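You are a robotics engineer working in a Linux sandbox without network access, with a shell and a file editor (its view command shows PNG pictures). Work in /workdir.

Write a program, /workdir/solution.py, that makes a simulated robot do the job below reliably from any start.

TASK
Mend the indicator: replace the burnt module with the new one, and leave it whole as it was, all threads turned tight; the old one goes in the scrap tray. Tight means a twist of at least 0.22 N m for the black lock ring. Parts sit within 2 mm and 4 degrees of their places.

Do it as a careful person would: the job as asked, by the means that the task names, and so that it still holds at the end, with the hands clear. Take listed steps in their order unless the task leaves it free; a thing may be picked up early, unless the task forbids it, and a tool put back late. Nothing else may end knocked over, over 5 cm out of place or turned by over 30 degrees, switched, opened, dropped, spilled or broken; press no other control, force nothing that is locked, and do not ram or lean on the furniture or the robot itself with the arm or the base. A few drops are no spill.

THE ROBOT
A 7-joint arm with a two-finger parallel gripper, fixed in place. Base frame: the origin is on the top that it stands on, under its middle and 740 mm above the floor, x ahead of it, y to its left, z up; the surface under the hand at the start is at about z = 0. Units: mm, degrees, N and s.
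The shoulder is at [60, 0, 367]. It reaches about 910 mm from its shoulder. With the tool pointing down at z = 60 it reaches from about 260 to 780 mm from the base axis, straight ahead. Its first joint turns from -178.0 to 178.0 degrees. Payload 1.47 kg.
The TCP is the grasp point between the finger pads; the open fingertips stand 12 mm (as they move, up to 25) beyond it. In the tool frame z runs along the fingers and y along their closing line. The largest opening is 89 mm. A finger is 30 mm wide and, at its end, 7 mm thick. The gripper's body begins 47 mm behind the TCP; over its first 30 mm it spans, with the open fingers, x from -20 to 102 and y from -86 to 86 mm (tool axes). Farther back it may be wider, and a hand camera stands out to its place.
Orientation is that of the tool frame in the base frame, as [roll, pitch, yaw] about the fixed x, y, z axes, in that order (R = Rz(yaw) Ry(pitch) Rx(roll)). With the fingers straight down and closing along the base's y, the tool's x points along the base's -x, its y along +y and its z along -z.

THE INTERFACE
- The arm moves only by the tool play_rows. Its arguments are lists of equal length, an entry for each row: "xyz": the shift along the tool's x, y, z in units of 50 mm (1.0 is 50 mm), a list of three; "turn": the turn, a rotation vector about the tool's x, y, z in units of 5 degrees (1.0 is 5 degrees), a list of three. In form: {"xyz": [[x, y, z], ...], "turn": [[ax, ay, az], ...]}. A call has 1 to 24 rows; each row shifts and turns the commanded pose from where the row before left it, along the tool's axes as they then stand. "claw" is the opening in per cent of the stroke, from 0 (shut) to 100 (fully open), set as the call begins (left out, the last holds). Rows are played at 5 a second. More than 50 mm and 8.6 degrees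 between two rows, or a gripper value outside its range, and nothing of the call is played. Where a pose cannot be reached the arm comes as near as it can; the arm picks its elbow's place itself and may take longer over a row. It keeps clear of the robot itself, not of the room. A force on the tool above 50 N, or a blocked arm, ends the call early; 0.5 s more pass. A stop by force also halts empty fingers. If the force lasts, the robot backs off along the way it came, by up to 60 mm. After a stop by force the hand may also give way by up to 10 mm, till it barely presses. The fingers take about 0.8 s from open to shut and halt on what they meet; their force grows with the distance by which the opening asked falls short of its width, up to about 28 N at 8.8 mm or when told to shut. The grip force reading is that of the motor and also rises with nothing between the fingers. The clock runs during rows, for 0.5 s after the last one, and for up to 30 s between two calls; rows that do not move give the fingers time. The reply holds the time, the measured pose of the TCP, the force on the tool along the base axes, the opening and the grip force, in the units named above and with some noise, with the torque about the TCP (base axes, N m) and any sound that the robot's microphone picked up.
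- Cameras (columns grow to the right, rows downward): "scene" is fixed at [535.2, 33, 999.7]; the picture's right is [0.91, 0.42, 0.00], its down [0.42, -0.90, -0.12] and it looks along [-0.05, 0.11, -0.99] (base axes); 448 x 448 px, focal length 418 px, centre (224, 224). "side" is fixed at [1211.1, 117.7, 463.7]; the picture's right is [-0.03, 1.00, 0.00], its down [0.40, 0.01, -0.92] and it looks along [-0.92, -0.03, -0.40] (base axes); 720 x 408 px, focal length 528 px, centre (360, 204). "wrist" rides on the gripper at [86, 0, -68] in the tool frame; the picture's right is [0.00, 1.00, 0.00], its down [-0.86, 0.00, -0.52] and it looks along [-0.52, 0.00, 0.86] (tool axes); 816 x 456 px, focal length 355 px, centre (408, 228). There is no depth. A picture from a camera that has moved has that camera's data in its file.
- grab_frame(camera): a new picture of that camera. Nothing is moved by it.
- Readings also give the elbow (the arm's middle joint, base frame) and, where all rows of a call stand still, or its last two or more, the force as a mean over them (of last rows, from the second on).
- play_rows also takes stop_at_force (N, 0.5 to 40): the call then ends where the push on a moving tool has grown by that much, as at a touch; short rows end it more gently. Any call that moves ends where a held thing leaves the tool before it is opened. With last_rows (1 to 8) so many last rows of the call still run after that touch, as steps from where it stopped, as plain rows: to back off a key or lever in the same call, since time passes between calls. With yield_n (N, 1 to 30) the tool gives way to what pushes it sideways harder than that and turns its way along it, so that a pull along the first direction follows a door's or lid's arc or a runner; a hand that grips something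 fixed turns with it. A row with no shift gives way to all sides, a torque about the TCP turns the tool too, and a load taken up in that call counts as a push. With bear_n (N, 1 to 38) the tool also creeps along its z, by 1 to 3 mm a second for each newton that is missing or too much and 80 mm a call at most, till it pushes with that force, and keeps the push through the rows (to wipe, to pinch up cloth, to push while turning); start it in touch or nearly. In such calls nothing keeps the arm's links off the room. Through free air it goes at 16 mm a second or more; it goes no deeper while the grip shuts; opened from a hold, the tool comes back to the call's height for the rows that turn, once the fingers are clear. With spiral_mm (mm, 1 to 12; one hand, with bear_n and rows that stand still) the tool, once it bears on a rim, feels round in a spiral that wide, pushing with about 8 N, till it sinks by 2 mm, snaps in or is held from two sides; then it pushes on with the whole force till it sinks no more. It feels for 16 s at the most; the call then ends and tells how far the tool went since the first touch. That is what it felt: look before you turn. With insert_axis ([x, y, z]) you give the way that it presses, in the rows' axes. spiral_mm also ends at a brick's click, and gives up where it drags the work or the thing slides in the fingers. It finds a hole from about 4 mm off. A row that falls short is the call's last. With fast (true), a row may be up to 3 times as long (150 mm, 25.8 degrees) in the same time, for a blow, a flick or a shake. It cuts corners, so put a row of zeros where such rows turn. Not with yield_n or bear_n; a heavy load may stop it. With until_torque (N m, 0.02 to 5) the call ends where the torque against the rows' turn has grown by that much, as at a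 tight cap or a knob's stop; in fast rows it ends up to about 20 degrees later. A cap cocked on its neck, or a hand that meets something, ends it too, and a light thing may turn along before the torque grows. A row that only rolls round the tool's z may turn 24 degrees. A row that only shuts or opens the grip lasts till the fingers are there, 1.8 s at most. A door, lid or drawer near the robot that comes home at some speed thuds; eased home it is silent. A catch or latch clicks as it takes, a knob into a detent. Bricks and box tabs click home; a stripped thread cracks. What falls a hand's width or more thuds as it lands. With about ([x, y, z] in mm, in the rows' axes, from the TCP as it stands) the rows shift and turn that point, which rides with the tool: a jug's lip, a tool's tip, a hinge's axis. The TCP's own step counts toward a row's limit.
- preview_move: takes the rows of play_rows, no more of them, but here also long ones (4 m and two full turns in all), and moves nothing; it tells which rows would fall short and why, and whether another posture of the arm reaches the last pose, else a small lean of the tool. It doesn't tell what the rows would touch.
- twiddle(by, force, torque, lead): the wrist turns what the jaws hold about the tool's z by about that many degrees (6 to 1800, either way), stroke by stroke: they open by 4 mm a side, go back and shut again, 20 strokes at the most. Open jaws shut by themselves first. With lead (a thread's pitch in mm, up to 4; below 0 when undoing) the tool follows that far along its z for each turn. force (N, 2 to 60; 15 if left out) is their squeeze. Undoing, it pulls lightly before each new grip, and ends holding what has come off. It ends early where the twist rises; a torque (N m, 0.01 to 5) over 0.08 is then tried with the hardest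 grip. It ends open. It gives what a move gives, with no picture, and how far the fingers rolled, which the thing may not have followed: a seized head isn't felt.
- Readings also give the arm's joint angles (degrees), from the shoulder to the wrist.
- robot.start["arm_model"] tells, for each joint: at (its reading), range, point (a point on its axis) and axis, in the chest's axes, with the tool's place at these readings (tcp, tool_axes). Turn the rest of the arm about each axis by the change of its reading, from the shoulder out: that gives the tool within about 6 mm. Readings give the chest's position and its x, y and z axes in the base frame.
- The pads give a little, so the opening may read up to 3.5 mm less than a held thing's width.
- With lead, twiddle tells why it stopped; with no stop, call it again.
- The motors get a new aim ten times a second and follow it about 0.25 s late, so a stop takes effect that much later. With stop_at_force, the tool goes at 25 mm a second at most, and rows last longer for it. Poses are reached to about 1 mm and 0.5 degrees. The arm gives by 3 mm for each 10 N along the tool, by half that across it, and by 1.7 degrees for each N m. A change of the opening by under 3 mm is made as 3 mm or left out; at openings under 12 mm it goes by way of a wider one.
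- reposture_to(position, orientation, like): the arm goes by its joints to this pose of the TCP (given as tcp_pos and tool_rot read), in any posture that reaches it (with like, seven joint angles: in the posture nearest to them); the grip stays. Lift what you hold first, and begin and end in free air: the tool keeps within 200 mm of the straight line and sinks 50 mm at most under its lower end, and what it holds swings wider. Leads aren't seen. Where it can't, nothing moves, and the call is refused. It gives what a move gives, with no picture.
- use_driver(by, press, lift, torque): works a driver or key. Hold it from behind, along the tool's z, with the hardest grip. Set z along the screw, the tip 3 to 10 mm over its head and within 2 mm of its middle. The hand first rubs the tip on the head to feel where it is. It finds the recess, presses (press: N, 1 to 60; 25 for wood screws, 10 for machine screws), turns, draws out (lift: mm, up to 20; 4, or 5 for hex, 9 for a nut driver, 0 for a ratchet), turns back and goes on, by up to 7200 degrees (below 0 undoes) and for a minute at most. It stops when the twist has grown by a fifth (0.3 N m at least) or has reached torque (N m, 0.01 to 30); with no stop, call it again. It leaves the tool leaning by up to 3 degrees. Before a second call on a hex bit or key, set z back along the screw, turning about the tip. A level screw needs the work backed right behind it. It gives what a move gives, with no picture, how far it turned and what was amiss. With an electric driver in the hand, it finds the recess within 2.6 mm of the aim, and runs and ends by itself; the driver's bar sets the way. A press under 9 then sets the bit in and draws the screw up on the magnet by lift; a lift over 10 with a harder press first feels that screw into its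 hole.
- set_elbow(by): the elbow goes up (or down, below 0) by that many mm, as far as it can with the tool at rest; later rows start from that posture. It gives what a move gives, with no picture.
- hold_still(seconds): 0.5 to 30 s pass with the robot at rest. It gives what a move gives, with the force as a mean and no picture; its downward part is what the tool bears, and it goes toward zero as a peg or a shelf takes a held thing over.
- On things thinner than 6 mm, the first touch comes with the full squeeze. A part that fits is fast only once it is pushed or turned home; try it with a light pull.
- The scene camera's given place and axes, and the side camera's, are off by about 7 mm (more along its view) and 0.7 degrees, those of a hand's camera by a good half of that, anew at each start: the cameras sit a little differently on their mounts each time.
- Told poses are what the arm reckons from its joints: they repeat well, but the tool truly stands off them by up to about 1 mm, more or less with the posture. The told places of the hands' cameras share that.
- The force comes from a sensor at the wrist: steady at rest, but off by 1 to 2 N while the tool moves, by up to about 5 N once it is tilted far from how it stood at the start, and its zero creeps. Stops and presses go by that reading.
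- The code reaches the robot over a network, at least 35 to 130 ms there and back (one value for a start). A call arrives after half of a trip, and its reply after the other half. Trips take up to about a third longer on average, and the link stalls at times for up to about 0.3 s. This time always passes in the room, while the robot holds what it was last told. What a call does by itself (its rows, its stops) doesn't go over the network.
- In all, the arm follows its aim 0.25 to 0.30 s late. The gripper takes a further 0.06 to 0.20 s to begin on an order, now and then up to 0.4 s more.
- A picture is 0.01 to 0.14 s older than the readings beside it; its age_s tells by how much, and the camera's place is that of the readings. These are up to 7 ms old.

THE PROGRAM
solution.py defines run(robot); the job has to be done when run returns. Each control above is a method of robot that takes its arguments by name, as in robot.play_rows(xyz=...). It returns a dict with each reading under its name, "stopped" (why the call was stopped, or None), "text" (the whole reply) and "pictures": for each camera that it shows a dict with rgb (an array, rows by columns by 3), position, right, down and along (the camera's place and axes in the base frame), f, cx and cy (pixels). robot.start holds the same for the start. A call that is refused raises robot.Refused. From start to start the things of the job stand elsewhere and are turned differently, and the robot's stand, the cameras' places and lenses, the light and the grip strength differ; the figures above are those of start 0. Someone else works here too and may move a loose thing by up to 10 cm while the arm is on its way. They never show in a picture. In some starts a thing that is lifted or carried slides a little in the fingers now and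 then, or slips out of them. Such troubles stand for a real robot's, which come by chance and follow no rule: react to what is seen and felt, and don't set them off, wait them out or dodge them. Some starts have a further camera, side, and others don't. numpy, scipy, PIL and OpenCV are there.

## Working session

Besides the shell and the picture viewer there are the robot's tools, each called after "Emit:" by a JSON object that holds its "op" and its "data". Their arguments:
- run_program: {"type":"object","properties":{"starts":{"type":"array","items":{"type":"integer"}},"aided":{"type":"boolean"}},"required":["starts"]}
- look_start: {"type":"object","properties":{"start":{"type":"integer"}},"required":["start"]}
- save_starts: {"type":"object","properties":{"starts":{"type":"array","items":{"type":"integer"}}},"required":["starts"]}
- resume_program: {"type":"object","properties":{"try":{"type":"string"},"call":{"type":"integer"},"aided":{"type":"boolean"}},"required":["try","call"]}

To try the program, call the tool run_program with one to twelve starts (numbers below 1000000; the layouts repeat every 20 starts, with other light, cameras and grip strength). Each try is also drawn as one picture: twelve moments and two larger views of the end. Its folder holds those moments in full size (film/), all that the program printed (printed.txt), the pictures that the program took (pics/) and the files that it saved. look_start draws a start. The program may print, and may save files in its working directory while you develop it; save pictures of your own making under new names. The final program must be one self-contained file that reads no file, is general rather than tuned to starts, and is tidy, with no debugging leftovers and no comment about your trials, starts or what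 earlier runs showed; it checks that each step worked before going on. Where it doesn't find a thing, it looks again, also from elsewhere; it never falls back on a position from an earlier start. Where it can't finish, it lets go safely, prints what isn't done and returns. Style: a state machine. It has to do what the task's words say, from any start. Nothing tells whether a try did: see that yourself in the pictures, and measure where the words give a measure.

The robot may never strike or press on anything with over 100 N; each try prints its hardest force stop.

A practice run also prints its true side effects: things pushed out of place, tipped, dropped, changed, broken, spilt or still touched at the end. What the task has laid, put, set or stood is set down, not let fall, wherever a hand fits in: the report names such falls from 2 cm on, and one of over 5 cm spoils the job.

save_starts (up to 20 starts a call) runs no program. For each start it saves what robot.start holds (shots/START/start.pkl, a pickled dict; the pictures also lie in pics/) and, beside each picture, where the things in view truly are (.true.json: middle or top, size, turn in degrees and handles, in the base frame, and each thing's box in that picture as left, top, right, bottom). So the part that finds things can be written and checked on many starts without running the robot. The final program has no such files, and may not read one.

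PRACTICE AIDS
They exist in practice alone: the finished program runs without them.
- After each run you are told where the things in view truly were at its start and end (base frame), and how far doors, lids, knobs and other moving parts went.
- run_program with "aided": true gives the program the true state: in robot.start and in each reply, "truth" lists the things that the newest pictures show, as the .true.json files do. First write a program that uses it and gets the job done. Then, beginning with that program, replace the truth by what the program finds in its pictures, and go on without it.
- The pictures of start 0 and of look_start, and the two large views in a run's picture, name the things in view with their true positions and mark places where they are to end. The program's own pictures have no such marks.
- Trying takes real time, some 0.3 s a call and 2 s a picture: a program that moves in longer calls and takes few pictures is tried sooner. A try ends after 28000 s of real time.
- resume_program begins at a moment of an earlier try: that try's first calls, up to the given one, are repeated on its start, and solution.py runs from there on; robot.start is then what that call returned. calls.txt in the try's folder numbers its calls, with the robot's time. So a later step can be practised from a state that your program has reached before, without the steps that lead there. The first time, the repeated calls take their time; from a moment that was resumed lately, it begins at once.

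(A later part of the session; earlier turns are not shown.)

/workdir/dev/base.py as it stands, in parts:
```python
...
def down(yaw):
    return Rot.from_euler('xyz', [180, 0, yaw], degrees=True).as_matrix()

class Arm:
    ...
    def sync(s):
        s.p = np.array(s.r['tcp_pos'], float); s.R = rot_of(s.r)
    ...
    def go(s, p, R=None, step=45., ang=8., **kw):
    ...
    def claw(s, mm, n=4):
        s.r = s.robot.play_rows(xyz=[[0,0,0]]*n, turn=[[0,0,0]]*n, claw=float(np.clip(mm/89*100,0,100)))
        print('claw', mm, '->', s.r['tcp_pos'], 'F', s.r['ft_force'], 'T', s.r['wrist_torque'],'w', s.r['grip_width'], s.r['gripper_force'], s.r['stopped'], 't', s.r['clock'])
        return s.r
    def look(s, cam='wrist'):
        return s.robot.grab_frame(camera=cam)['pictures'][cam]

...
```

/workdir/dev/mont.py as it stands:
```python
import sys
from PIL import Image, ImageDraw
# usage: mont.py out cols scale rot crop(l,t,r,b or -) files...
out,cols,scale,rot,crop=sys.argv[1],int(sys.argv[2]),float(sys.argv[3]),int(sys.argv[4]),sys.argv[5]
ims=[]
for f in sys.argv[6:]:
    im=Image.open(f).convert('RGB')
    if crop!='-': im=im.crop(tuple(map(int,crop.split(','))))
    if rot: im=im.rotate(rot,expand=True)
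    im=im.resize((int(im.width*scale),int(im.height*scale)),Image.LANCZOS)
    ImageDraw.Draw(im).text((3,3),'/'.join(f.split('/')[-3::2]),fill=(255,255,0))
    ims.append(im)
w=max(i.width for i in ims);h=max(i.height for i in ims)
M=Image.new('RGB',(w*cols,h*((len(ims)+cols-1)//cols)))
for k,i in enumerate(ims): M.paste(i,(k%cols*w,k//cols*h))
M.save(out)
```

Emit:
{"op": "run_program", "data": {"starts": [0], "aided": true}}

```text
start 0: the program ran to its end; ended at 97 s after 52 calls; force stops 0; side effects: none; picture: runs/003_start0/film.png
truly, at the start (base frame, mm): new module middle [682.0, 67.0, 11.0], turned -154.0 degrees; amber dome middle [450.0, 70.0, 65.0], turned 180.0 degrees; black lock ring middle [450.0, 70.0, 43.0], turned 180.0 degrees; scrap top [230.0, -20.0, 4.0], turned 180.0 degrees; spares tray middle [682.0, 67.0, 10.0], turned -154.0 degrees; scrap tray middle [230.0, -20.0, 10.0], turned 180.0 degrees; leaflet middle [405.0, -258.0, 133.0], turned 172.0 degrees
truly, at the end (base frame, mm): new module middle [682.0, 67.0, 11.0], turned -154.0 degrees; amber dome middle [450.0, 70.0, 65.0], turned 180.0 degrees; black lock ring middle [450.0, 70.0, 45.0], turned 179.0 degrees; scrap top [230.0, -20.0, 4.0], turned 180.0 degrees; spares tray middle [682.0, 67.0, 10.0], turned -154.0 degrees; scrap tray middle [230.0, -20.0, 10.0], turned 180.0 degrees; leaflet middle [405.0, -258.0, 133.0], turned 172.0 degrees
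d by as much as was asked; the commanded pose now lies on the row's line, as far along as the tool got t 56.6
  TOUCH 10 [450.4, 220.0, 25.7] [0.0, -0.5, 0.4] 9.9
go [450. 220.  45.] -> [448.7, 220.2, 44.1] [180.0, 0.0, -180.0] F [0.2, -0.1, 0.0] T [0.01, 0.02, 0.0] w 9.9 0.1 q [151.7, -51.7, -125.7, 126.0, -69.9, 42.7, -103.9] None t 58.5
claw 89 -> [448.8, 220.4, 44.6] F [0.3, -0.1, -0.2] T [0.03, 0.03, 0.0] w 88.8 0.1 None t 60.7
go [450. 220. 140.] -> [449.3, 220.4, 140.3] [180.0, 0.0, -180.0] F [0.4, 0.1, 0.0] T [0.0, 0.06, 0.0] w 88.8 0.0 q [140.3, -41.7, -109.5, 129.3, -55.2, 49.8, -112.2] None t 61.9
go [450.  70. 140.] -> [448.8, 70.7, 140.3] [179.9, 0.0, -180.0] F [-0.2, 0.0, -0.1] T [0.02, -0.03, 0.0] w 88.8 0.1 q [109.6, -38.5, -101.9, 140.1, -56.3, 46.9, -129.7] None t 63.3
go [450.  70. 100.] -> [449.4, 69.8, 99.6] [-179.9, -0.1, 179.9] F [0.1, -0.2, 0.2] T [0.03, 0.02, 0.01] w 88.8 0.0 q [117.5, -41.4, -112.4, 138.9, -63.5, 43.1, -125.4] None t 64.2
go [450.  70.  57.] -> [449.1, 70.5, 56.9] [-179.9, -0.1, 179.9] F [0.5, 0.0, 0.2] T [0.01, 0.08, 0.01] w 88.8 0.1 q [124.4, -46.3, -121.6, 136.7, -72.1, 40.4, -120.2] None t 65.1
clock: 97.1
tcp_pos: [450.5, 69.2, 57.8]
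tool_rot: [179.8, 0.2, 179.6]
ft_force: [0.2, 0.0, -0.1]
mean force: [0.24, 0.0, -0.07]
wrist_torque: [0.01, 0.03, 0.01]
grip_width: 72.0
gripper_force: 0.0
joint angles: [116.5, -58.1, -113.2, 136.0, -81.0, 52.0, -116.9]
elbow: [218.8, -211.1, 503.9]
chest position: [-0.1, -0.2, 367.1]
chest axes: [[1.0, 0.0, 0.0], [0.0, 1.0, 0.0], [0.0, 0.0, 1.0]]
fingers rolled: -360.0
strokes: 3
[{'name': 'new module', 'centre': [682.0, 67.0, 11.0], 'size': [22.0, 22.0, 14.0], 'yaw': -154.0, 'tilt': 0, 'foot_top_z': [4.0, 18.0]}, {'name': 'amber dome', 'centre': [450.0, 70.0, 65.0], 'size': [49.0, 49.0, 43.0], 'yaw': 180.0, 'tilt': 0, 'foot_top_z': [44.0, 87.0]}, {'name': 'black lock ring', 'centre': [450.0, 70.0, 45.0], 'size': [58.0, 58.0, 16.0], 'yaw': 179.0, 'tilt': 0, 'foot_top_z': [37.0, 53.0]}, {'name': 'scrap', 'top': [230.0, -20.0, 4.0], 'size': [104.0, 94.0], 'yaw': 180.0}, {'name': 'spares tray', 'centre': [682.0, 67.0, 10.0], 'size': [110.0, 100.0, 20.0], 'yaw': -154.0, 'tilt': 0, 'foot_top_z': [0.0, 20.0]}, {'name': 'scrap tray', 'centre': [230.0, -20.0, 10.0], 'size': [110.0, 100.0, 20.0], 'yaw': 180.0, 'tilt': 0, 'foot_top_z': [0.0, 20.0]}, {'name': 'leaflet', 'centre': [405.0, -258.0, 133.0], 'size': [420.0, 193.0, 265.0], 'yaw': 172.0, 'tilt': 0, 'foot_top_z': [0.0, 265.0]}]
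```

```bash
cd /workdir; grep -E "TOUCH" runs/003_start0/printed.txt; grep -E "^go \[450. 220.   0" runs/003_start0/printed.txt | cut -c1-140; tail -8 runs/003_start0/calls.txt; ls runs/003_start0/pics/*.png; P=runs/003_start0/pics;  python3 dev/mont.py /tmp/a.png 2 1 0 - $(ls $P/*_wrist.png | tail -4)
```

```text
  TOUCH 89 [450.1, 220.7, 12.7] [-0.1, 0.0, 0.1] 88.8
  TOUCH 70 [450.0, 220.3, 19.2] [0.2, -0.6, 0.3] 70.1
  TOUCH 58 [450.2, 219.9, 22.0] [0.3, -0.4, 0.3] 57.9
  TOUCH 48 [449.0, 219.6, 23.6] [-0.1, -0.1, 0.0] 48.0
  TOUCH 40 [450.4, 219.6, 24.8] [0.1, -0.1, 0.2] 40.0
  TOUCH 32 [450.0, 220.2, 25.4] [-0.3, -0.2, 0.3] 32.0
  TOUCH 22 [450.6, 219.8, 25.8] [0.1, -0.3, 0.4] 22.1
  TOUCH 10 [450.4, 220.0, 25.7] [0.0, -0.5, 0.4] 9.9
go [450. 220.   0.] -> [450.1, 220.6, 12.7] [180.0, 0.1, 179.9] F [-0.1, -0.3, 0.5] T [0.0, -0.02, 0.01] w 88.8 0.5 q [158.4, -52.4, -134.0,
go [450. 220.   0.] -> [450.0, 220.2, 19.2] [180.0, 0.0, 179.9] F [-0.2, -1.0, 1.0] T [0.08, -0.01, 0.0] w 70.1 0.1 q [157.6, -51.6, -133.0,
go [450. 220.   0.] -> [450.2, 219.9, 22.0] [-180.0, 0.0, -179.6] F [0.3, -0.5, 0.1] T [0.07, 0.04, 0.01] w 57.9 0.1 q [156.6, -51.9, -131.8
go [450. 220.   0.] -> [450.5, 219.1, 23.7] [180.0, 0.1, 179.9] F [0.3, -0.5, -0.1] T [0.06, 0.03, 0.0] w 48.0 0.1 q [155.7, -52.1, -131.0, 
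go [450. 220.   0.] -> [450.4, 219.6, 24.8] [180.0, 0.1, 179.9] F [0.0, -0.2, 0.8] T [-0.01, -0.02, 0.01] w 40.0 0.4 q [155.2, -52.5, -130.3
go [450. 220.   0.] -> [449.9, 220.2, 25.4] [180.0, -0.1, -180.0] F [-0.3, -0.3, 0.4] T [0.04, 0.0, 0.02] w 32.0 0.0 q [154.7, -53.0, -129.6
go [450. 220.   0.] -> [450.6, 219.8, 25.8] [180.0, 0.0, -180.0] F [-0.3, -0.4, 0.9] T [0.02, -0.01, 0.0] w 22.1 0.0 q [154.2, -53.4, -129.0
go [450. 220.   0.] -> [450.4, 219.9, 25.7] [180.0, 0.0, -180.0] F [-0.2, -0.5, 0.7] T [0.04, 0.02, 0.01] w 9.9 0.1 q [153.8, -53.8, -128.6,
45 63.4 s grab_frame
46 64.2 s play_rows
47 64.3 s grab_frame
48 65.1 s play_rows
49 65.2 s grab_frame
50 97.1 s twiddle
51 97.2 s grab_frame
52 97.3 s grab_frame
runs/003_start0/pics/000_scene.png
runs/003_start0/pics/000_side.png
runs/003_start0/pics/000_wrist.png
runs/003_start0/pics/055_wrist.png
runs/003_start0/pics/057_wrist.png
runs/003_start0/pics/059_wrist.png
runs/003_start0/pics/062_wrist.png
runs/003_start0/pics/063_side.png
```

View /tmp/a.png

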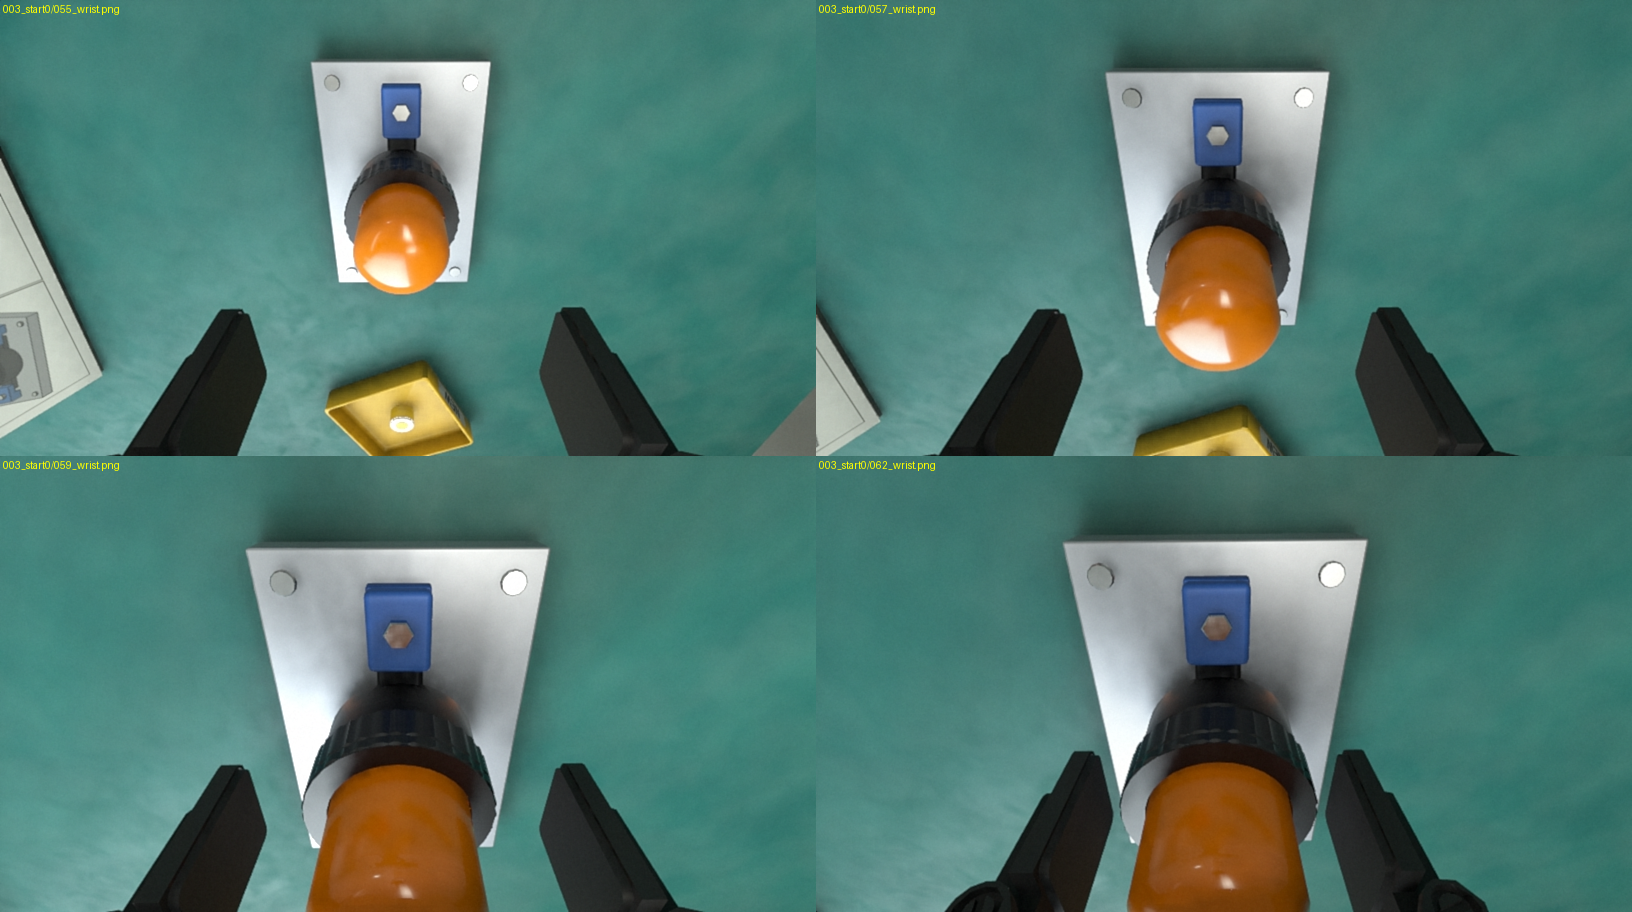

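```bash
cd /workdir; cat >> dev/base.py <<'E'

def show(r, skip=('leaflet','scrap','scrap tray','spares tray')):
    for t in r.get('truth', []):
        if t['name'] not in skip: print('    ', t['name'], t['centre'], t['size'], 'yaw', t['yaw'], 'tilt', t['tilt'], t['foot_top_z'])
def brief(r):
    return ' | '.join(l for l in r['text'].split('\n') if not l.startswith(('chest','elbow')))
E
cat dev/base.py > solution.py; cat >> solution.py <<'E'

def run(robot):
    a = Arm(robot)
    for k in range(6):
        r = robot.twiddle(by=-360, force=20, torque=0.6, lead=-2)
        print(brief(r)); a.r = r
        g = robot.grab_frame(camera='wrist'); show(g)
        if r['grip_width'] < 60: break
    a.sync()
    a.go(a.p+[0,0,10], step=5); a.look()
    a.go(a.p+[0,0,60], step=20); show(robot.grab_frame(camera='wrist'))
E
```

```text
(no output)
```

Emit:
{"op": "resume_program", "data": {"try": "003_start0", "call": 52, "aided": true}}

```text
start 0: the program ran to its end; ended at 149 s after 8 calls; force stops 0; side effects: rw ring is still touched; picture: runs/004_start0/film.png
truly, at the start (base frame, mm): new module middle [682.0, 67.0, 11.0], turned -154.0 degrees; amber dome middle [450.0, 70.0, 65.0], turned 180.0 degrees; black lock ring middle [450.0, 70.0, 43.0], turned 180.0 degrees; scrap top [230.0, -20.0, 4.0], turned 180.0 degrees; spares tray middle [682.0, 67.0, 10.0], turned -154.0 degrees; scrap tray middle [230.0, -20.0, 10.0], turned 180.0 degrees; leaflet middle [405.0, -258.0, 133.0], turned 172.0 degrees
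truly, at the end (base frame, mm): new module middle [682.0, 67.0, 11.0], turned -154.0 degrees; amber dome middle [450.0, 70.0, 65.0], turned 180.0 degrees; black lock ring middle [450.0, 70.0, 124.0], turned 29.0 degrees; scrap top [230.0, -20.0, 4.0], turned 180.0 degrees; spares tray middle [682.0, 67.0, 10.0], turned -154.0 degrees; scrap tray middle [230.0, -20.0, 10.0], turned 180.0 degrees; leaflet middle [405.0, -258.0, 133.0], turned 172.0 degrees
clock: 129.7 | tcp_pos: [450.7, 69.2, 60.8] | tool_rot: [179.5, 0.2, 179.4] | ft_force: [0.1, -0.3, 0.1] | mean force: [0.11, -0.2, 0.09] | wrist_torque: [0.05, 0.0, 0.01] | grip_width: 72.0 | gripper_force: 0.1 | joint angles: [114.6, -60.8, -111.1, 136.1, -82.2, 54.7, -116.7] | fingers rolled: -360.0 | strokes: 3
     new module [682.0, 67.0, 11.0] [22.0, 22.0, 14.0] yaw -154.0 tilt 0 [4.0, 18.0]
     amber dome [450.0, 70.0, 65.0] [49.0, 49.0, 43.0] yaw 180.0 tilt 0 [44.0, 87.0]
     black lock ring [450.0, 70.0, 47.0] [58.0, 58.0, 16.0] yaw 179.0 tilt 0 [39.0, 55.0]
clock: 146.5 | tcp_pos: [450.9, 69.3, 67.2] | tool_rot: [179.6, 0.5, -150.3] | ft_force: [0.0, 0.0, -0.2] | wrist_torque: [0.02, 0.0, 0.0] | grip_width: 57.9 | gripper_force: 28.1 | joint angles: [113.1, -62.3, -109.1, 136.4, -82.4, 56.9, -147.2] | fingers rolled: -210.0 | strokes: 2 | stopped: it has come off its thread and is still held
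     new module [682.0, 67.0, 11.0] [22.0, 22.0, 14.0] yaw -154.0 tilt 0 [4.0, 18.0]
     amber dome [450.0, 70.0, 65.0] [49.0, 49.0, 43.0] yaw 180.0 tilt 0 [44.0, 87.0]
     black lock ring [451.0, 70.0, 54.0] [58.0, 58.0, 16.0] yaw 29.0 tilt 1 [45.0, 62.0]
go [450.9  69.3  77.2] -> [450.6, 69.3, 76.9] [179.6, 0.5, -150.3] F [0.4, 0.0, 0.1] T [0.0, 0.05, 0.0] w 57.9 27.5 q [112.1, -61.5, -107.3, 136.9, -80.8, 57.6, -147.8] None t 147.6
go [450.9  69.3 137.2] -> [450.2, 68.9, 137.1] [179.6, 0.5, -150.3] F [0.4, 0.1, -0.3] T [-0.01, 0.05, 0.01] w 57.9 27.4 q [106.0, -57.8, -96.2, 138.4, -71.1, 62.0, -151.8] None t 148.9
     new module [682.0, 67.0, 11.0] [22.0, 22.0, 14.0] yaw -154.0 tilt 0 [4.0, 18.0]
     amber dome [450.0, 70.0, 65.0] [49.0, 49.0, 43.0] yaw 180.0 tilt 0 [44.0, 87.0]
     black lock ring [450.0, 70.0, 124.0] [58.0, 58.0, 16.0] yaw 29.0 tilt 1 [115.0, 132.0]
```

```bash
cd /workdir; cat >> dev/base.py <<'E'

def tip(w):
    return float(np.interp(w, [10,22,32,40,48,58,70,89], [25.6,25.6,25.2,24.6,23.5,21.8,19.0,12.5]))
def things(r):
    return {t['name']: t for t in r.get('truth', [])}
E
cat dev/base.py > solution.py; cat >> solution.py <<'E'

def snap(a):
    g = a.robot.grab_frame(camera='wrist'); show(g); return things(g)

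def park(a, xy, w, below):
    a.go((xy[0], xy[1], 140), down(180))
    a.go((xy[0], xy[1], tip(w)+below+8)); 
    a.go((xy[0], xy[1], tip(w)+below-4), step=2, stop_at_force=3)
    snap(a)
    a.sync(); a.claw(w+14, 4); a.go((xy[0], xy[1], 140), down(180)); a.claw(89,1)

def run(robot):
    a = Arm(robot)
    park(a, (360, 200), 58, 0)
    X, Y = 450, 70
    a.go((X,Y,140)); snap(a)
    a.go((X,Y,58+tip(42))); snap(a)
    a.claw(0,6); snap(a)
    a.go(a.p+[0,0,6], step=2); a.go(a.p+[0,0,10], step=4); a.go((X,Y,150)); snap(a)
    park(a, (450, 200), 42, 14)
    a.go((X,Y,140)); t = snap(a)
    a.go((X,Y,100)); t = snap(a)
    a.look('side')
E
```

```text
(no output)
```

Emit:
{"op": "resume_program", "data": {"try": "004_start0", "call": 60, "aided": true}}

```text
start 0: the program ran to its end; ended at 179 s after 29 calls; force stops 0; side effects: none; picture: runs/005_start0/film.png
truly, at the start (base frame, mm): new module middle [682.0, 67.0, 11.0], turned -154.0 degrees; amber dome middle [450.0, 70.0, 65.0], turned 180.0 degrees; black lock ring middle [450.0, 70.0, 43.0], turned 180.0 degrees; scrap top [230.0, -20.0, 4.0], turned 180.0 degrees; spares tray middle [682.0, 67.0, 10.0], turned -154.0 degrees; scrap tray middle [230.0, -20.0, 10.0], turned 180.0 degrees; leaflet middle [405.0, -258.0, 133.0], turned 172.0 degrees
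truly, at the end (base frame, mm): new module middle [682.0, 67.0, 11.0], turned -154.0 degrees; reflector cup middle [450.0, 70.0, 56.0], turned 180.0 degrees; white diffuser middle [450.0, 70.0, 70.0], turned 180.0 degrees; amber dome middle [450.0, 200.0, 21.0], turned 180.0 degrees; black lock ring middle [359.0, 200.0, 8.0], turned 0.0 degrees; scrap top [230.0, -20.0, 4.0], turned 180.0 degrees; spares tray middle [682.0, 67.0, 10.0], turned -154.0 degrees; scrap tray middle [230.0, -20.0, 10.0], turned 180.0 degrees; leaflet middle [405.0, -258.0, 133.0], turned 172.0 degrees
] F [0.2, 0.0, 0.0] T [0.02, 0.02, 0.01] w 41.9 26.7 q [132.5, -52.3, -102.3, 129.9, -65.1, 58.6, -108.7] None t 169.2
go [450.  200.   46.3] -> [450.5, 200.1, 46.1] [-180.0, 0.1, 179.8] F [0.1, -0.2, 0.2] T [0.03, 0.01, 0.0] w 41.9 27.5 q [141.6, -59.9, -117.5, 127.1, -78.4, 51.6, -102.6] None t 170.4
go [450.  200.   34.3] -> [450.1, 199.2, 38.6] [-180.0, 0.1, 179.8] F [0.5, 0.2, 0.3] T [-0.03, 0.05, 0.01] w 41.9 27.7 q [142.1, -60.6, -118.5, 126.8, -79.5, 51.2, -102.2] stopped in row 6: the force on the tool changed by as much as was asked; the commanded pose now lies on the row's line, as far along as the tool got t 172.2
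     new module [682.0, 67.0, 11.0] [22.0, 22.0, 14.0] yaw -154.0 tilt 0 [4.0, 18.0]
     amber dome [450.0, 200.0, 21.0] [49.0, 49.0, 43.0] yaw 180.0 tilt 0 [0.0, 43.0]
     black lock ring [359.0, 200.0, 8.0] [58.0, 58.0, 16.0] yaw 0.0 tilt 0 [0.0, 16.0]
claw 56 -> [450.1, 199.2, 38.5] F [0.2, 0.2, 0.1] T [-0.02, 0.04, 0.0] w 56.0 0.0 None t 174.0
go [450. 200. 140.] -> [450.0, 200.2, 140.2] [-179.9, -0.1, 179.9] F [-0.4, -0.4, -0.1] T [0.06, -0.05, 0.0] w 56.0 0.0 q [132.4, -52.5, -102.1, 129.9, -65.0, 58.9, -108.7] None t 175.3
claw 89 -> [449.9, 200.5, 139.5] F [0.1, -0.2, 0.1] T [0.03, 0.01, 0.0] w 88.8 0.0 None t 176.6
go [450.  70. 140.] -> [450.1, 71.2, 140.0] [-180.0, 0.0, -180.0] F [-0.1, 0.1, 0.0] T [-0.01, 0.01, 0.0] w 88.8 0.0 q [107.4, -51.5, -97.6, 138.5, -66.6, 57.7, -123.7] None t 177.8
     new module [682.0, 67.0, 11.0] [22.0, 22.0, 14.0] yaw -154.0 tilt 0 [4.0, 18.0]
     reflector cup [450.0, 70.0, 56.0] [35.0, 35.0, 24.0] yaw 180.0 tilt 0 [44.0, 68.0]
     white diffuser [450.0, 70.0, 70.0] [36.0, 36.0, 16.0] yaw 180.0 tilt 0 [62.0, 78.0]
     amber dome [450.0, 200.0, 21.0] [49.0, 49.0, 43.0] yaw 180.0 tilt 0 [0.0, 43.0]
     black lock ring [359.0, 200.0, 8.0] [58.0, 58.0, 16.0] yaw 0.0 tilt 0 [0.0, 16.0]
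go [450.  70. 100.] -> [451.0, 70.5, 99.8] [-179.8, -0.2, 179.9] F [0.4, -0.4, 0.1] T [0.08, 0.06, 0.01] w 88.8 0.0 q [112.6, -53.4, -105.9, 137.5, -72.6, 54.2, -120.7] None t 178.7
     new module [682.0, 67.0, 11.0] [22.0, 22.0, 14.0] yaw -154.0 tilt 0 [4.0, 18.0]
     reflector cup [450.0, 70.0, 56.0] [35.0, 35.0, 24.0] yaw 180.0 tilt 0 [44.0, 68.0]
     white diffuser [450.0, 70.0, 70.0] [36.0, 36.0, 16.0] yaw 180.0 tilt 0 [62.0, 78.0]
     amber dome [450.0, 200.0, 21.0] [49.0, 49.0, 43.0] yaw 180.0 tilt 0 [0.0, 43.0]
     black lock ring [359.0, 200.0, 8.0] [58.0, 58.0, 16.0] yaw 0.0 tilt 0 [0.0, 16.0]
```

```bash
cd /workdir; tail -1 runs/005_start0/calls.txt; cat >> dev/base.py <<'E'

def snap(a):
    g = a.robot.grab_frame(camera='wrist'); show(g); return things(g)

def park(a, xy, w, below):
    a.go((xy[0], xy[1], 140), down(180))
    a.go((xy[0], xy[1], tip(w)+below+8)); 
    a.go((xy[0], xy[1], tip(w)+below-4), step=2, stop_at_force=3)
    snap(a)
    a.sync(); a.claw(w+14, 4); a.go((xy[0], xy[1], 140), down(180)); a.claw(89,1)
E
cat dev/base.py > solution.py; cat >> solution.py <<'E'

def run(robot):
    a = Arm(robot)
    X, Y = 450, 70
    a.claw(52)
    a.go((X,Y,66+tip(36)), down(180)); snap(a)
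    a.claw(0,6); snap(a)
    a.go(a.p+[0,0,2], step=1); a.go(a.p+[0,0,2], step=1); a.go(a.p+[0,0,10], step=4); a.go((X,Y,150)); snap(a)
    park(a, (530, 200), 36, 4)
    a.go((X,Y,140)); t = snap(a)
    a.go((X,Y,100)); t = snap(a)
    a.claw(52)
    a.go((X,Y,50+tip(35)), down(180)); snap(a)
    a.claw(0,6); snap(a)
    a.go(a.p+[0,0,2], step=1); a.go(a.p+[0,0,2], step=1); a.go(a.p+[0,0,10], step=4); a.go((X,Y,150)); snap(a)
    park(a, (610, 200), 35, 6)
    a.go((X,Y,140)); t = snap(a)
    a.go((X,Y,90)); t = snap(a)
    a.look('side')
E
```

```text
89 178.8 s grab_frame
```

Emit:
{"op": "resume_program", "data": {"try": "005_start0", "call": 89, "aided": true}}

```text
start 0: the program ran to its end; ended at 223 s after 43 calls; force stops 1, the hardest at 50 N; side effects: none; picture: runs/006_start0/film.png
truly, at the start (base frame, mm): new module middle [682.0, 67.0, 11.0], turned -154.0 degrees; amber dome middle [450.0, 70.0, 65.0], turned 180.0 degrees; black lock ring middle [450.0, 70.0, 43.0], turned 180.0 degrees; scrap top [230.0, -20.0, 4.0], turned 180.0 degrees; spares tray middle [682.0, 67.0, 10.0], turned -154.0 degrees; scrap tray middle [230.0, -20.0, 10.0], turned 180.0 degrees; leaflet middle [405.0, -258.0, 133.0], turned 172.0 degrees
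truly, at the end (base frame, mm): new module middle [682.0, 67.0, 11.0], turned -154.0 degrees; reflector cup middle [609.0, 199.0, 12.0], turned -180.0 degrees; white diffuser middle [530.0, 201.0, 8.0], turned 135.0 degrees; amber dome middle [450.0, 200.0, 21.0], turned 180.0 degrees; black lock ring middle [359.0, 200.0, 8.0], turned 0.0 degrees; burnt module middle [450.0, 70.0, 51.0], turned 180.0 degrees; scrap top [230.0, -20.0, 4.0], turned 180.0 degrees; spares tray middle [682.0, 67.0, 10.0], turned -154.0 degrees; scrap tray middle [230.0, -20.0, 10.0], turned 180.0 degrees; leaflet middle [405.0, -258.0, 133.0], turned 172.0 degrees
9.9, -0.1, -179.9] F [-0.1, -0.2, 0.4] T [0.01, 0.02, -0.01] w 35.2 27.9 q [155.0, -72.2, -121.6, 92.3, -70.6, 59.5, -123.3] stopped in row 6: the force on the tool changed by as much as was asked; the commanded pose now lies on the row's line, as far along as the tool got t 215.1
     new module [682.0, 67.0, 11.0] [22.0, 22.0, 14.0] yaw -154.0 tilt 0 [4.0, 18.0]
     reflector cup [610.0, 200.0, 12.0] [35.0, 35.0, 24.0] yaw -180.0 tilt 0 [0.0, 24.0]
     white diffuser [530.0, 201.0, 8.0] [36.0, 36.0, 16.0] yaw 135.0 tilt 0 [0.0, 16.0]
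     amber dome [450.0, 200.0, 21.0] [49.0, 49.0, 43.0] yaw 180.0 tilt 0 [0.0, 43.0]
     black lock ring [359.0, 200.0, 8.0] [58.0, 58.0, 16.0] yaw 0.0 tilt 0 [0.0, 16.0]
claw 49 -> [609.7, 199.1, 30.6] F [0.4, 0.0, 0.1] T [0.01, 0.06, -0.01] w 48.3 0.0 None t 217.2
go [610. 200. 140.] -> [609.5, 199.6, 139.9] [-179.9, 0.0, -179.9] F [0.1, -0.6, 0.2] T [0.07, 0.02, -0.01] w 48.3 0.1 q [150.1, -63.0, -112.0, 95.3, -63.1, 68.1, -125.3] None t 218.4
claw 89 -> [609.4, 199.6, 140.0] F [0.1, -0.2, -0.1] T [0.04, 0.02, -0.01] w 88.3 0.0 None t 219.6
go [450.  70. 140.] -> [449.8, 70.0, 140.0] [179.7, 0.1, -179.9] F [0.1, 0.0, 0.2] T [0.0, 0.01, -0.01] w 88.3 0.1 q [107.1, -50.0, -98.0, 138.9, -65.6, 56.1, -124.6] None t 222.0
     new module [682.0, 67.0, 11.0] [22.0, 22.0, 14.0] yaw -154.0 tilt 0 [4.0, 18.0]
     reflector cup [609.0, 199.0, 12.0] [35.0, 35.0, 24.0] yaw -180.0 tilt 0 [0.0, 24.0]
     white diffuser [530.0, 201.0, 8.0] [36.0, 36.0, 16.0] yaw 135.0 tilt 0 [0.0, 16.0]
     amber dome [450.0, 200.0, 21.0] [49.0, 49.0, 43.0] yaw 180.0 tilt 0 [0.0, 43.0]
     black lock ring [359.0, 200.0, 8.0] [58.0, 58.0, 16.0] yaw 0.0 tilt 0 [0.0, 16.0]
     burnt module [450.0, 70.0, 51.0] [22.0, 22.0, 14.0] yaw 180.0 tilt 0 [44.0, 58.0]
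go [450.  70.  90.] -> [450.2, 70.0, 89.5] [179.7, 0.0, -179.9] F [-0.1, -0.3, -0.1] T [0.04, -0.01, 0.0] w 88.3 0.0 q [113.9, -52.8, -108.7, 137.6, -73.6, 51.6, -120.6] None t 223.1
     new module [682.0, 67.0, 11.0] [22.0, 22.0, 14.0] yaw -154.0 tilt 0 [4.0, 18.0]
     reflector cup [609.0, 199.0, 12.0] [35.0, 35.0, 24.0] yaw -180.0 tilt 0 [0.0, 24.0]
     white diffuser [530.0, 201.0, 8.0] [36.0, 36.0, 16.0] yaw 135.0 tilt 0 [0.0, 16.0]
     amber dome [450.0, 200.0, 21.0] [49.0, 49.0, 43.0] yaw 180.0 tilt 0 [0.0, 43.0]
     black lock ring [359.0, 200.0, 8.0] [58.0, 58.0, 16.0] yaw 0.0 tilt 0 [0.0, 16.0]
     burnt module [450.0, 70.0, 51.0] [22.0, 22.0, 14.0] yaw 180.0 tilt 0 [44.0, 58.0]
```

```bash
cd /workdir; grep -vE "new module|amber|black lock" runs/006_start0/printed.txt | sed 's/ q \[[^]]*\]//' | cut -c1-190 | head -62;  P=runs/006_start0/pics;  python3 dev/mont.py /tmp/a.png 4 1 0 200,60,616,456 $(ls runs/005_start0/pics/*_wrist.png | tail -7) $(ls $P/*_wrist.png | tail -12)
```

```text
claw 52 -> [450.6, 70.5, 99.7] F [0.4, -0.3, -0.1] T [0.05, 0.06, 0.01] w 52.0 0.0 None t 180.6
go [450.   70.   90.9] -> [449.8, 70.0, 90.9] [-179.9, -0.2, 179.9] F [0.1, -0.2, 0.2] T [0.04, 0.01, 0.0] w 52.0 0.0 None t 181.4
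     reflector cup [450.0, 70.0, 56.0] [35.0, 35.0, 24.0] yaw 180.0 tilt 0 [44.0, 68.0]
     white diffuser [450.0, 70.0, 70.0] [36.0, 36.0, 16.0] yaw 180.0 tilt 0 [62.0, 78.0]
claw 0 -> [449.9, 70.1, 91.1] F [0.1, -0.3, 0.5] T [0.04, 0.02, 0.0] w 35.5 28.0 None t 183.9
     reflector cup [450.0, 70.0, 56.0] [35.0, 35.0, 24.0] yaw -180.0 tilt 0 [44.0, 68.0]
     white diffuser [450.0, 71.0, 70.0] [36.0, 36.0, 16.0] yaw -180.0 tilt 0 [62.0, 77.0]
go [450.   70.   92.9] -> [449.7, 70.0, 93.3] [180.0, 0.2, -179.7] F [0.3, -0.3, 0.1] T [0.04, 0.04, 0.0] w 35.5 28.2 None t 185.0
go [450.   70.   94.9] -> [449.7, 70.3, 95.6] [180.0, 0.2, -179.7] F [0.4, -0.2, -0.1] T [0.03, 0.06, 0.0] w 35.5 27.9 None t 186.0
go [450.   70.  104.9] -> [449.9, 69.5, 104.9] [180.0, 0.2, -179.7] F [0.3, -0.5, 0.2] T [0.07, 0.05, 0.0] w 35.5 27.4 None t 187.2
go [450.  70. 150.] -> [449.5, 69.9, 150.1] [180.0, 0.1, -179.7] F [0.0, -0.1, 0.2] T [0.03, -0.01, -0.01] w 35.5 28.5 None t 188.4
     reflector cup [450.0, 70.0, 56.0] [35.0, 35.0, 24.0] yaw -180.0 tilt 0 [44.0, 68.0]
     white diffuser [450.0, 70.0, 129.0] [36.0, 36.0, 16.0] yaw -180.0 tilt 0 [121.0, 136.0]
     burnt module [450.0, 70.0, 51.0] [22.0, 22.0, 14.0] yaw 180.0 tilt 0 [44.0, 58.0]
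go [530. 200. 140.] -> [529.6, 200.5, 140.3] [180.0, 0.2, -179.7] F [0.5, 0.0, 0.2] T [0.0, 0.07, 0.0] w 0.0 15.1 stopped in row 4: the held thing left the tool; the commanded pose is now th
go [530.  200.   36.9] -> [530.0, 200.7, 40.7] [-179.9, -0.1, -179.8] F [-0.6, -0.3, 4.4] T [0.02, -0.04, -0.01] w 3.2 0.0 stopped in row 3: the force on the tool passed its limit at 50 N (t
go [530.  200.   24.9] -> [529.8, 200.6, 40.8] [-179.9, -0.1, -179.9] F [-0.5, -0.7, 2.1] T [0.02, -0.04, -0.01] w 5.1 0.0 stopped in row 2: the force on the tool changed by as much as was a
     reflector cup [450.0, 70.0, 56.0] [35.0, 35.0, 24.0] yaw -180.0 tilt 0 [44.0, 68.0]
     white diffuser [530.0, 201.0, 8.0] [36.0, 36.0, 16.0] yaw 135.0 tilt 0 [0.0, 16.0]
claw 50 -> [529.8, 199.8, 40.8] F [0.3, -0.1, 0.3] T [0.02, 0.05, -0.01] w 49.6 0.0 None t 194.7
go [530. 200. 140.] -> [530.0, 198.9, 138.8] [-179.9, -0.1, -179.9] F [0.0, 0.1, 0.0] T [0.0, 0.01, 0.0] w 49.6 0.1 None t 196.7
claw 89 -> [529.9, 199.2, 139.8] F [0.1, 0.1, 0.2] T [-0.01, 0.02, -0.01] w 88.8 0.1 None t 198.9
go [450.  70. 140.] -> [449.2, 69.1, 140.1] [-179.9, 0.1, -179.9] F [0.2, -0.6, -0.3] T [0.07, 0.05, -0.02] w 88.8 0.0 None t 200.3
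     reflector cup [450.0, 70.0, 56.0] [35.0, 35.0, 24.0] yaw -180.0 tilt 0 [44.0, 68.0]
     white diffuser [530.0, 201.0, 8.0] [36.0, 36.0, 16.0] yaw 135.0 tilt 0 [0.0, 16.0]
     burnt module [450.0, 70.0, 51.0] [22.0, 22.0, 14.0] yaw 180.0 tilt 0 [44.0, 58.0]
go [450.  70. 100.] -> [450.3, 69.1, 99.3] [-179.8, -0.2, -179.9] F [0.0, -0.5, 0.3] T [0.06, -0.01, 0.0] w 88.8 0.0 None t 201.2
     reflector cup [450.0, 70.0, 56.0] [35.0, 35.0, 24.0] yaw -180.0 tilt 0 [44.0, 68.0]
     white diffuser [530.0, 201.0, 8.0] [36.0, 36.0, 16.0] yaw 135.0 tilt 0 [0.0, 16.0]
     burnt module [450.0, 70.0, 51.0] [22.0, 22.0, 14.0] yaw 180.0 tilt 0 [44.0, 58.0]
claw 52 -> [450.1, 69.2, 99.4] F [-0.1, -0.4, 0.2] T [0.05, -0.01, 0.0] w 51.5 0.0 None t 203.1
go [450.  70.  75.] -> [450.5, 68.9, 74.3] [-179.8, -0.2, -179.9] F [-0.1, -0.3, 0.3] T [0.05, -0.02, 0.0] w 51.5 0.1 None t 203.9
     reflector cup [450.0, 70.0, 56.0] [35.0, 35.0, 24.0] yaw -180.0 tilt 0 [44.0, 68.0]
     white diffuser [530.0, 201.0, 8.0] [36.0, 36.0, 16.0] yaw 135.0 tilt 0 [0.0, 16.0]
     burnt module [450.0, 70.0, 51.0] [22.0, 22.0, 14.0] yaw 180.0 tilt 0 [44.0, 58.0]
claw 0 -> [450.3, 68.8, 74.5] F [-0.1, -0.3, 0.5] T [0.05, -0.02, 0.0] w 35.2 27.4 None t 206.2
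     reflector cup [450.0, 69.0, 56.0] [35.0, 35.0, 24.0] yaw -180.0 tilt 0 [44.0, 68.0]
     white diffuser [530.0, 201.0, 8.0] [36.0, 36.0, 16.0] yaw 135.0 tilt 0 [0.0, 16.0]
     burnt module [450.0, 70.0, 51.0] [22.0, 22.0, 14.0] yaw 180.0 tilt 0 [44.0, 58.0]
go [450.  70.  77.] -> [450.1, 68.8, 76.6] [-179.8, -0.1, -179.9] F [0.2, -0.2, 0.2] T [0.03, 0.04, -0.01] w 35.2 27.7 None t 207.3
go [450.  70.  79.] -> [450.0, 69.2, 78.9] [-179.8, -0.1, -179.9] F [0.3, -0.2, 0.1] T [0.03, 0.04, -0.01] w 35.2 27.6 None t 208.3
go [450.  70.  89.] -> [450.0, 69.1, 88.6] [-179.8, -0.1, -179.9] F [-0.1, -0.2, 0.0] T [0.03, -0.02, -0.01] w 35.2 27.3 None t 209.5
go [450.  70. 150.] -> [450.2, 68.6, 149.6] [-179.8, -0.1, -179.9] F [-0.1, -0.3, 0.0] T [0.04, -0.02, -0.01] w 35.2 27.2 None t 210.5
     reflector cup [450.0, 69.0, 131.0] [35.0, 35.0, 24.0] yaw -180.0 tilt 0 [119.0, 143.0]
     white diffuser [530.0, 201.0, 8.0] [36.0, 36.0, 16.0] yaw 135.0 tilt 0 [0.0, 16.0]
     burnt module [450.0, 70.0, 51.0] [22.0, 22.0, 14.0] yaw 180.0 tilt 0 [44.0, 58.0]
go [610. 200. 140.] -> [609.9, 198.6, 138.8] [-179.8, -0.1, 180.0] F [0.2, -0.7, -0.2] T [0.09, 0.04, 0.0] w 35.2 27.2 None t 212.2
go [610. 200.  39.] -> [610.3, 199.9, 38.2] [-179.9, 0.0, -179.9] F [0.2, 0.2, 0.3] T [-0.02, 0.03, -0.01] w 35.2 28.2 None t 213.4
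go [610. 200.  27.] -> [610.3, 199.4, 31.1] [-179.9, -0.1, -179.9] F [-0.1, -0.2, 0.4] T [0.01, 0.02, -0.01] w 35.2 27.9 stopped in row 6: the force on the tool changed by as much as was ask
     reflector cup [610.0, 200.0, 12.0] [35.0, 35.0, 24.0] yaw -180.0 tilt 0 [0.0, 24.0]
     white diffuser [530.0, 201.0, 8.0] [36.0, 36.0, 16.0] yaw 135.0 tilt 0 [0.0, 16.0]
claw 49 -> [609.7, 199.1, 30.6] F [0.4, 0.0, 0.1] T [0.01, 0.06, -0.01] w 48.3 0.0 None t 217.2
go [610. 200. 140.] -> [609.5, 199.6, 139.9] [-179.9, 0.0, -179.9] F [0.1, -0.6, 0.2] T [0.07, 0.02, -0.01] w 48.3 0.1 None t 218.4
claw 89 -> [609.4, 199.6, 140.0] F [0.1, -0.2, -0.1] T [0.04, 0.02, -0.01] w 88.3 0.0 None t 219.6
go [450.  70. 140.] -> [449.8, 70.0, 140.0] [179.7, 0.1, -179.9] F [0.1, 0.0, 0.2] T [0.0, 0.01, -0.01] w 88.3 0.1 None t 222.0
     reflector cup [609.0, 199.0, 12.0] [35.0, 35.0, 24.0] yaw -180.0 tilt 0 [0.0, 24.0]
     white diffuser [530.0, 201.0, 8.0] [36.0, 36.0, 16.0] yaw 135.0 tilt 0 [0.0, 16.0]
     burnt module [450.0, 70.0, 51.0] [22.0, 22.0, 14.0] yaw 180.0 tilt 0 [44.0, 58.0]
go [450.  70.  90.] -> [450.2, 70.0, 89.5] [179.7, 0.0, -179.9] F [-0.1, -0.3, -0.1] T [0.04, -0.01, 0.0] w 88.3 0.0 None t 223.1
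     reflector cup [609.0, 199.0, 12.0] [35.0, 35.0, 24.0] yaw -180.0 tilt 0 [0.0, 24.0]
     white diffuser [530.0, 201.0, 8.0] [36.0, 36.0, 16.0] yaw 135.0 tilt 0 [0.0, 16.0]
     burnt module [450.0, 70.0, 51.0] [22.0, 22.0, 14.0] yaw 180.0 tilt 0 [44.0, 58.0]
```

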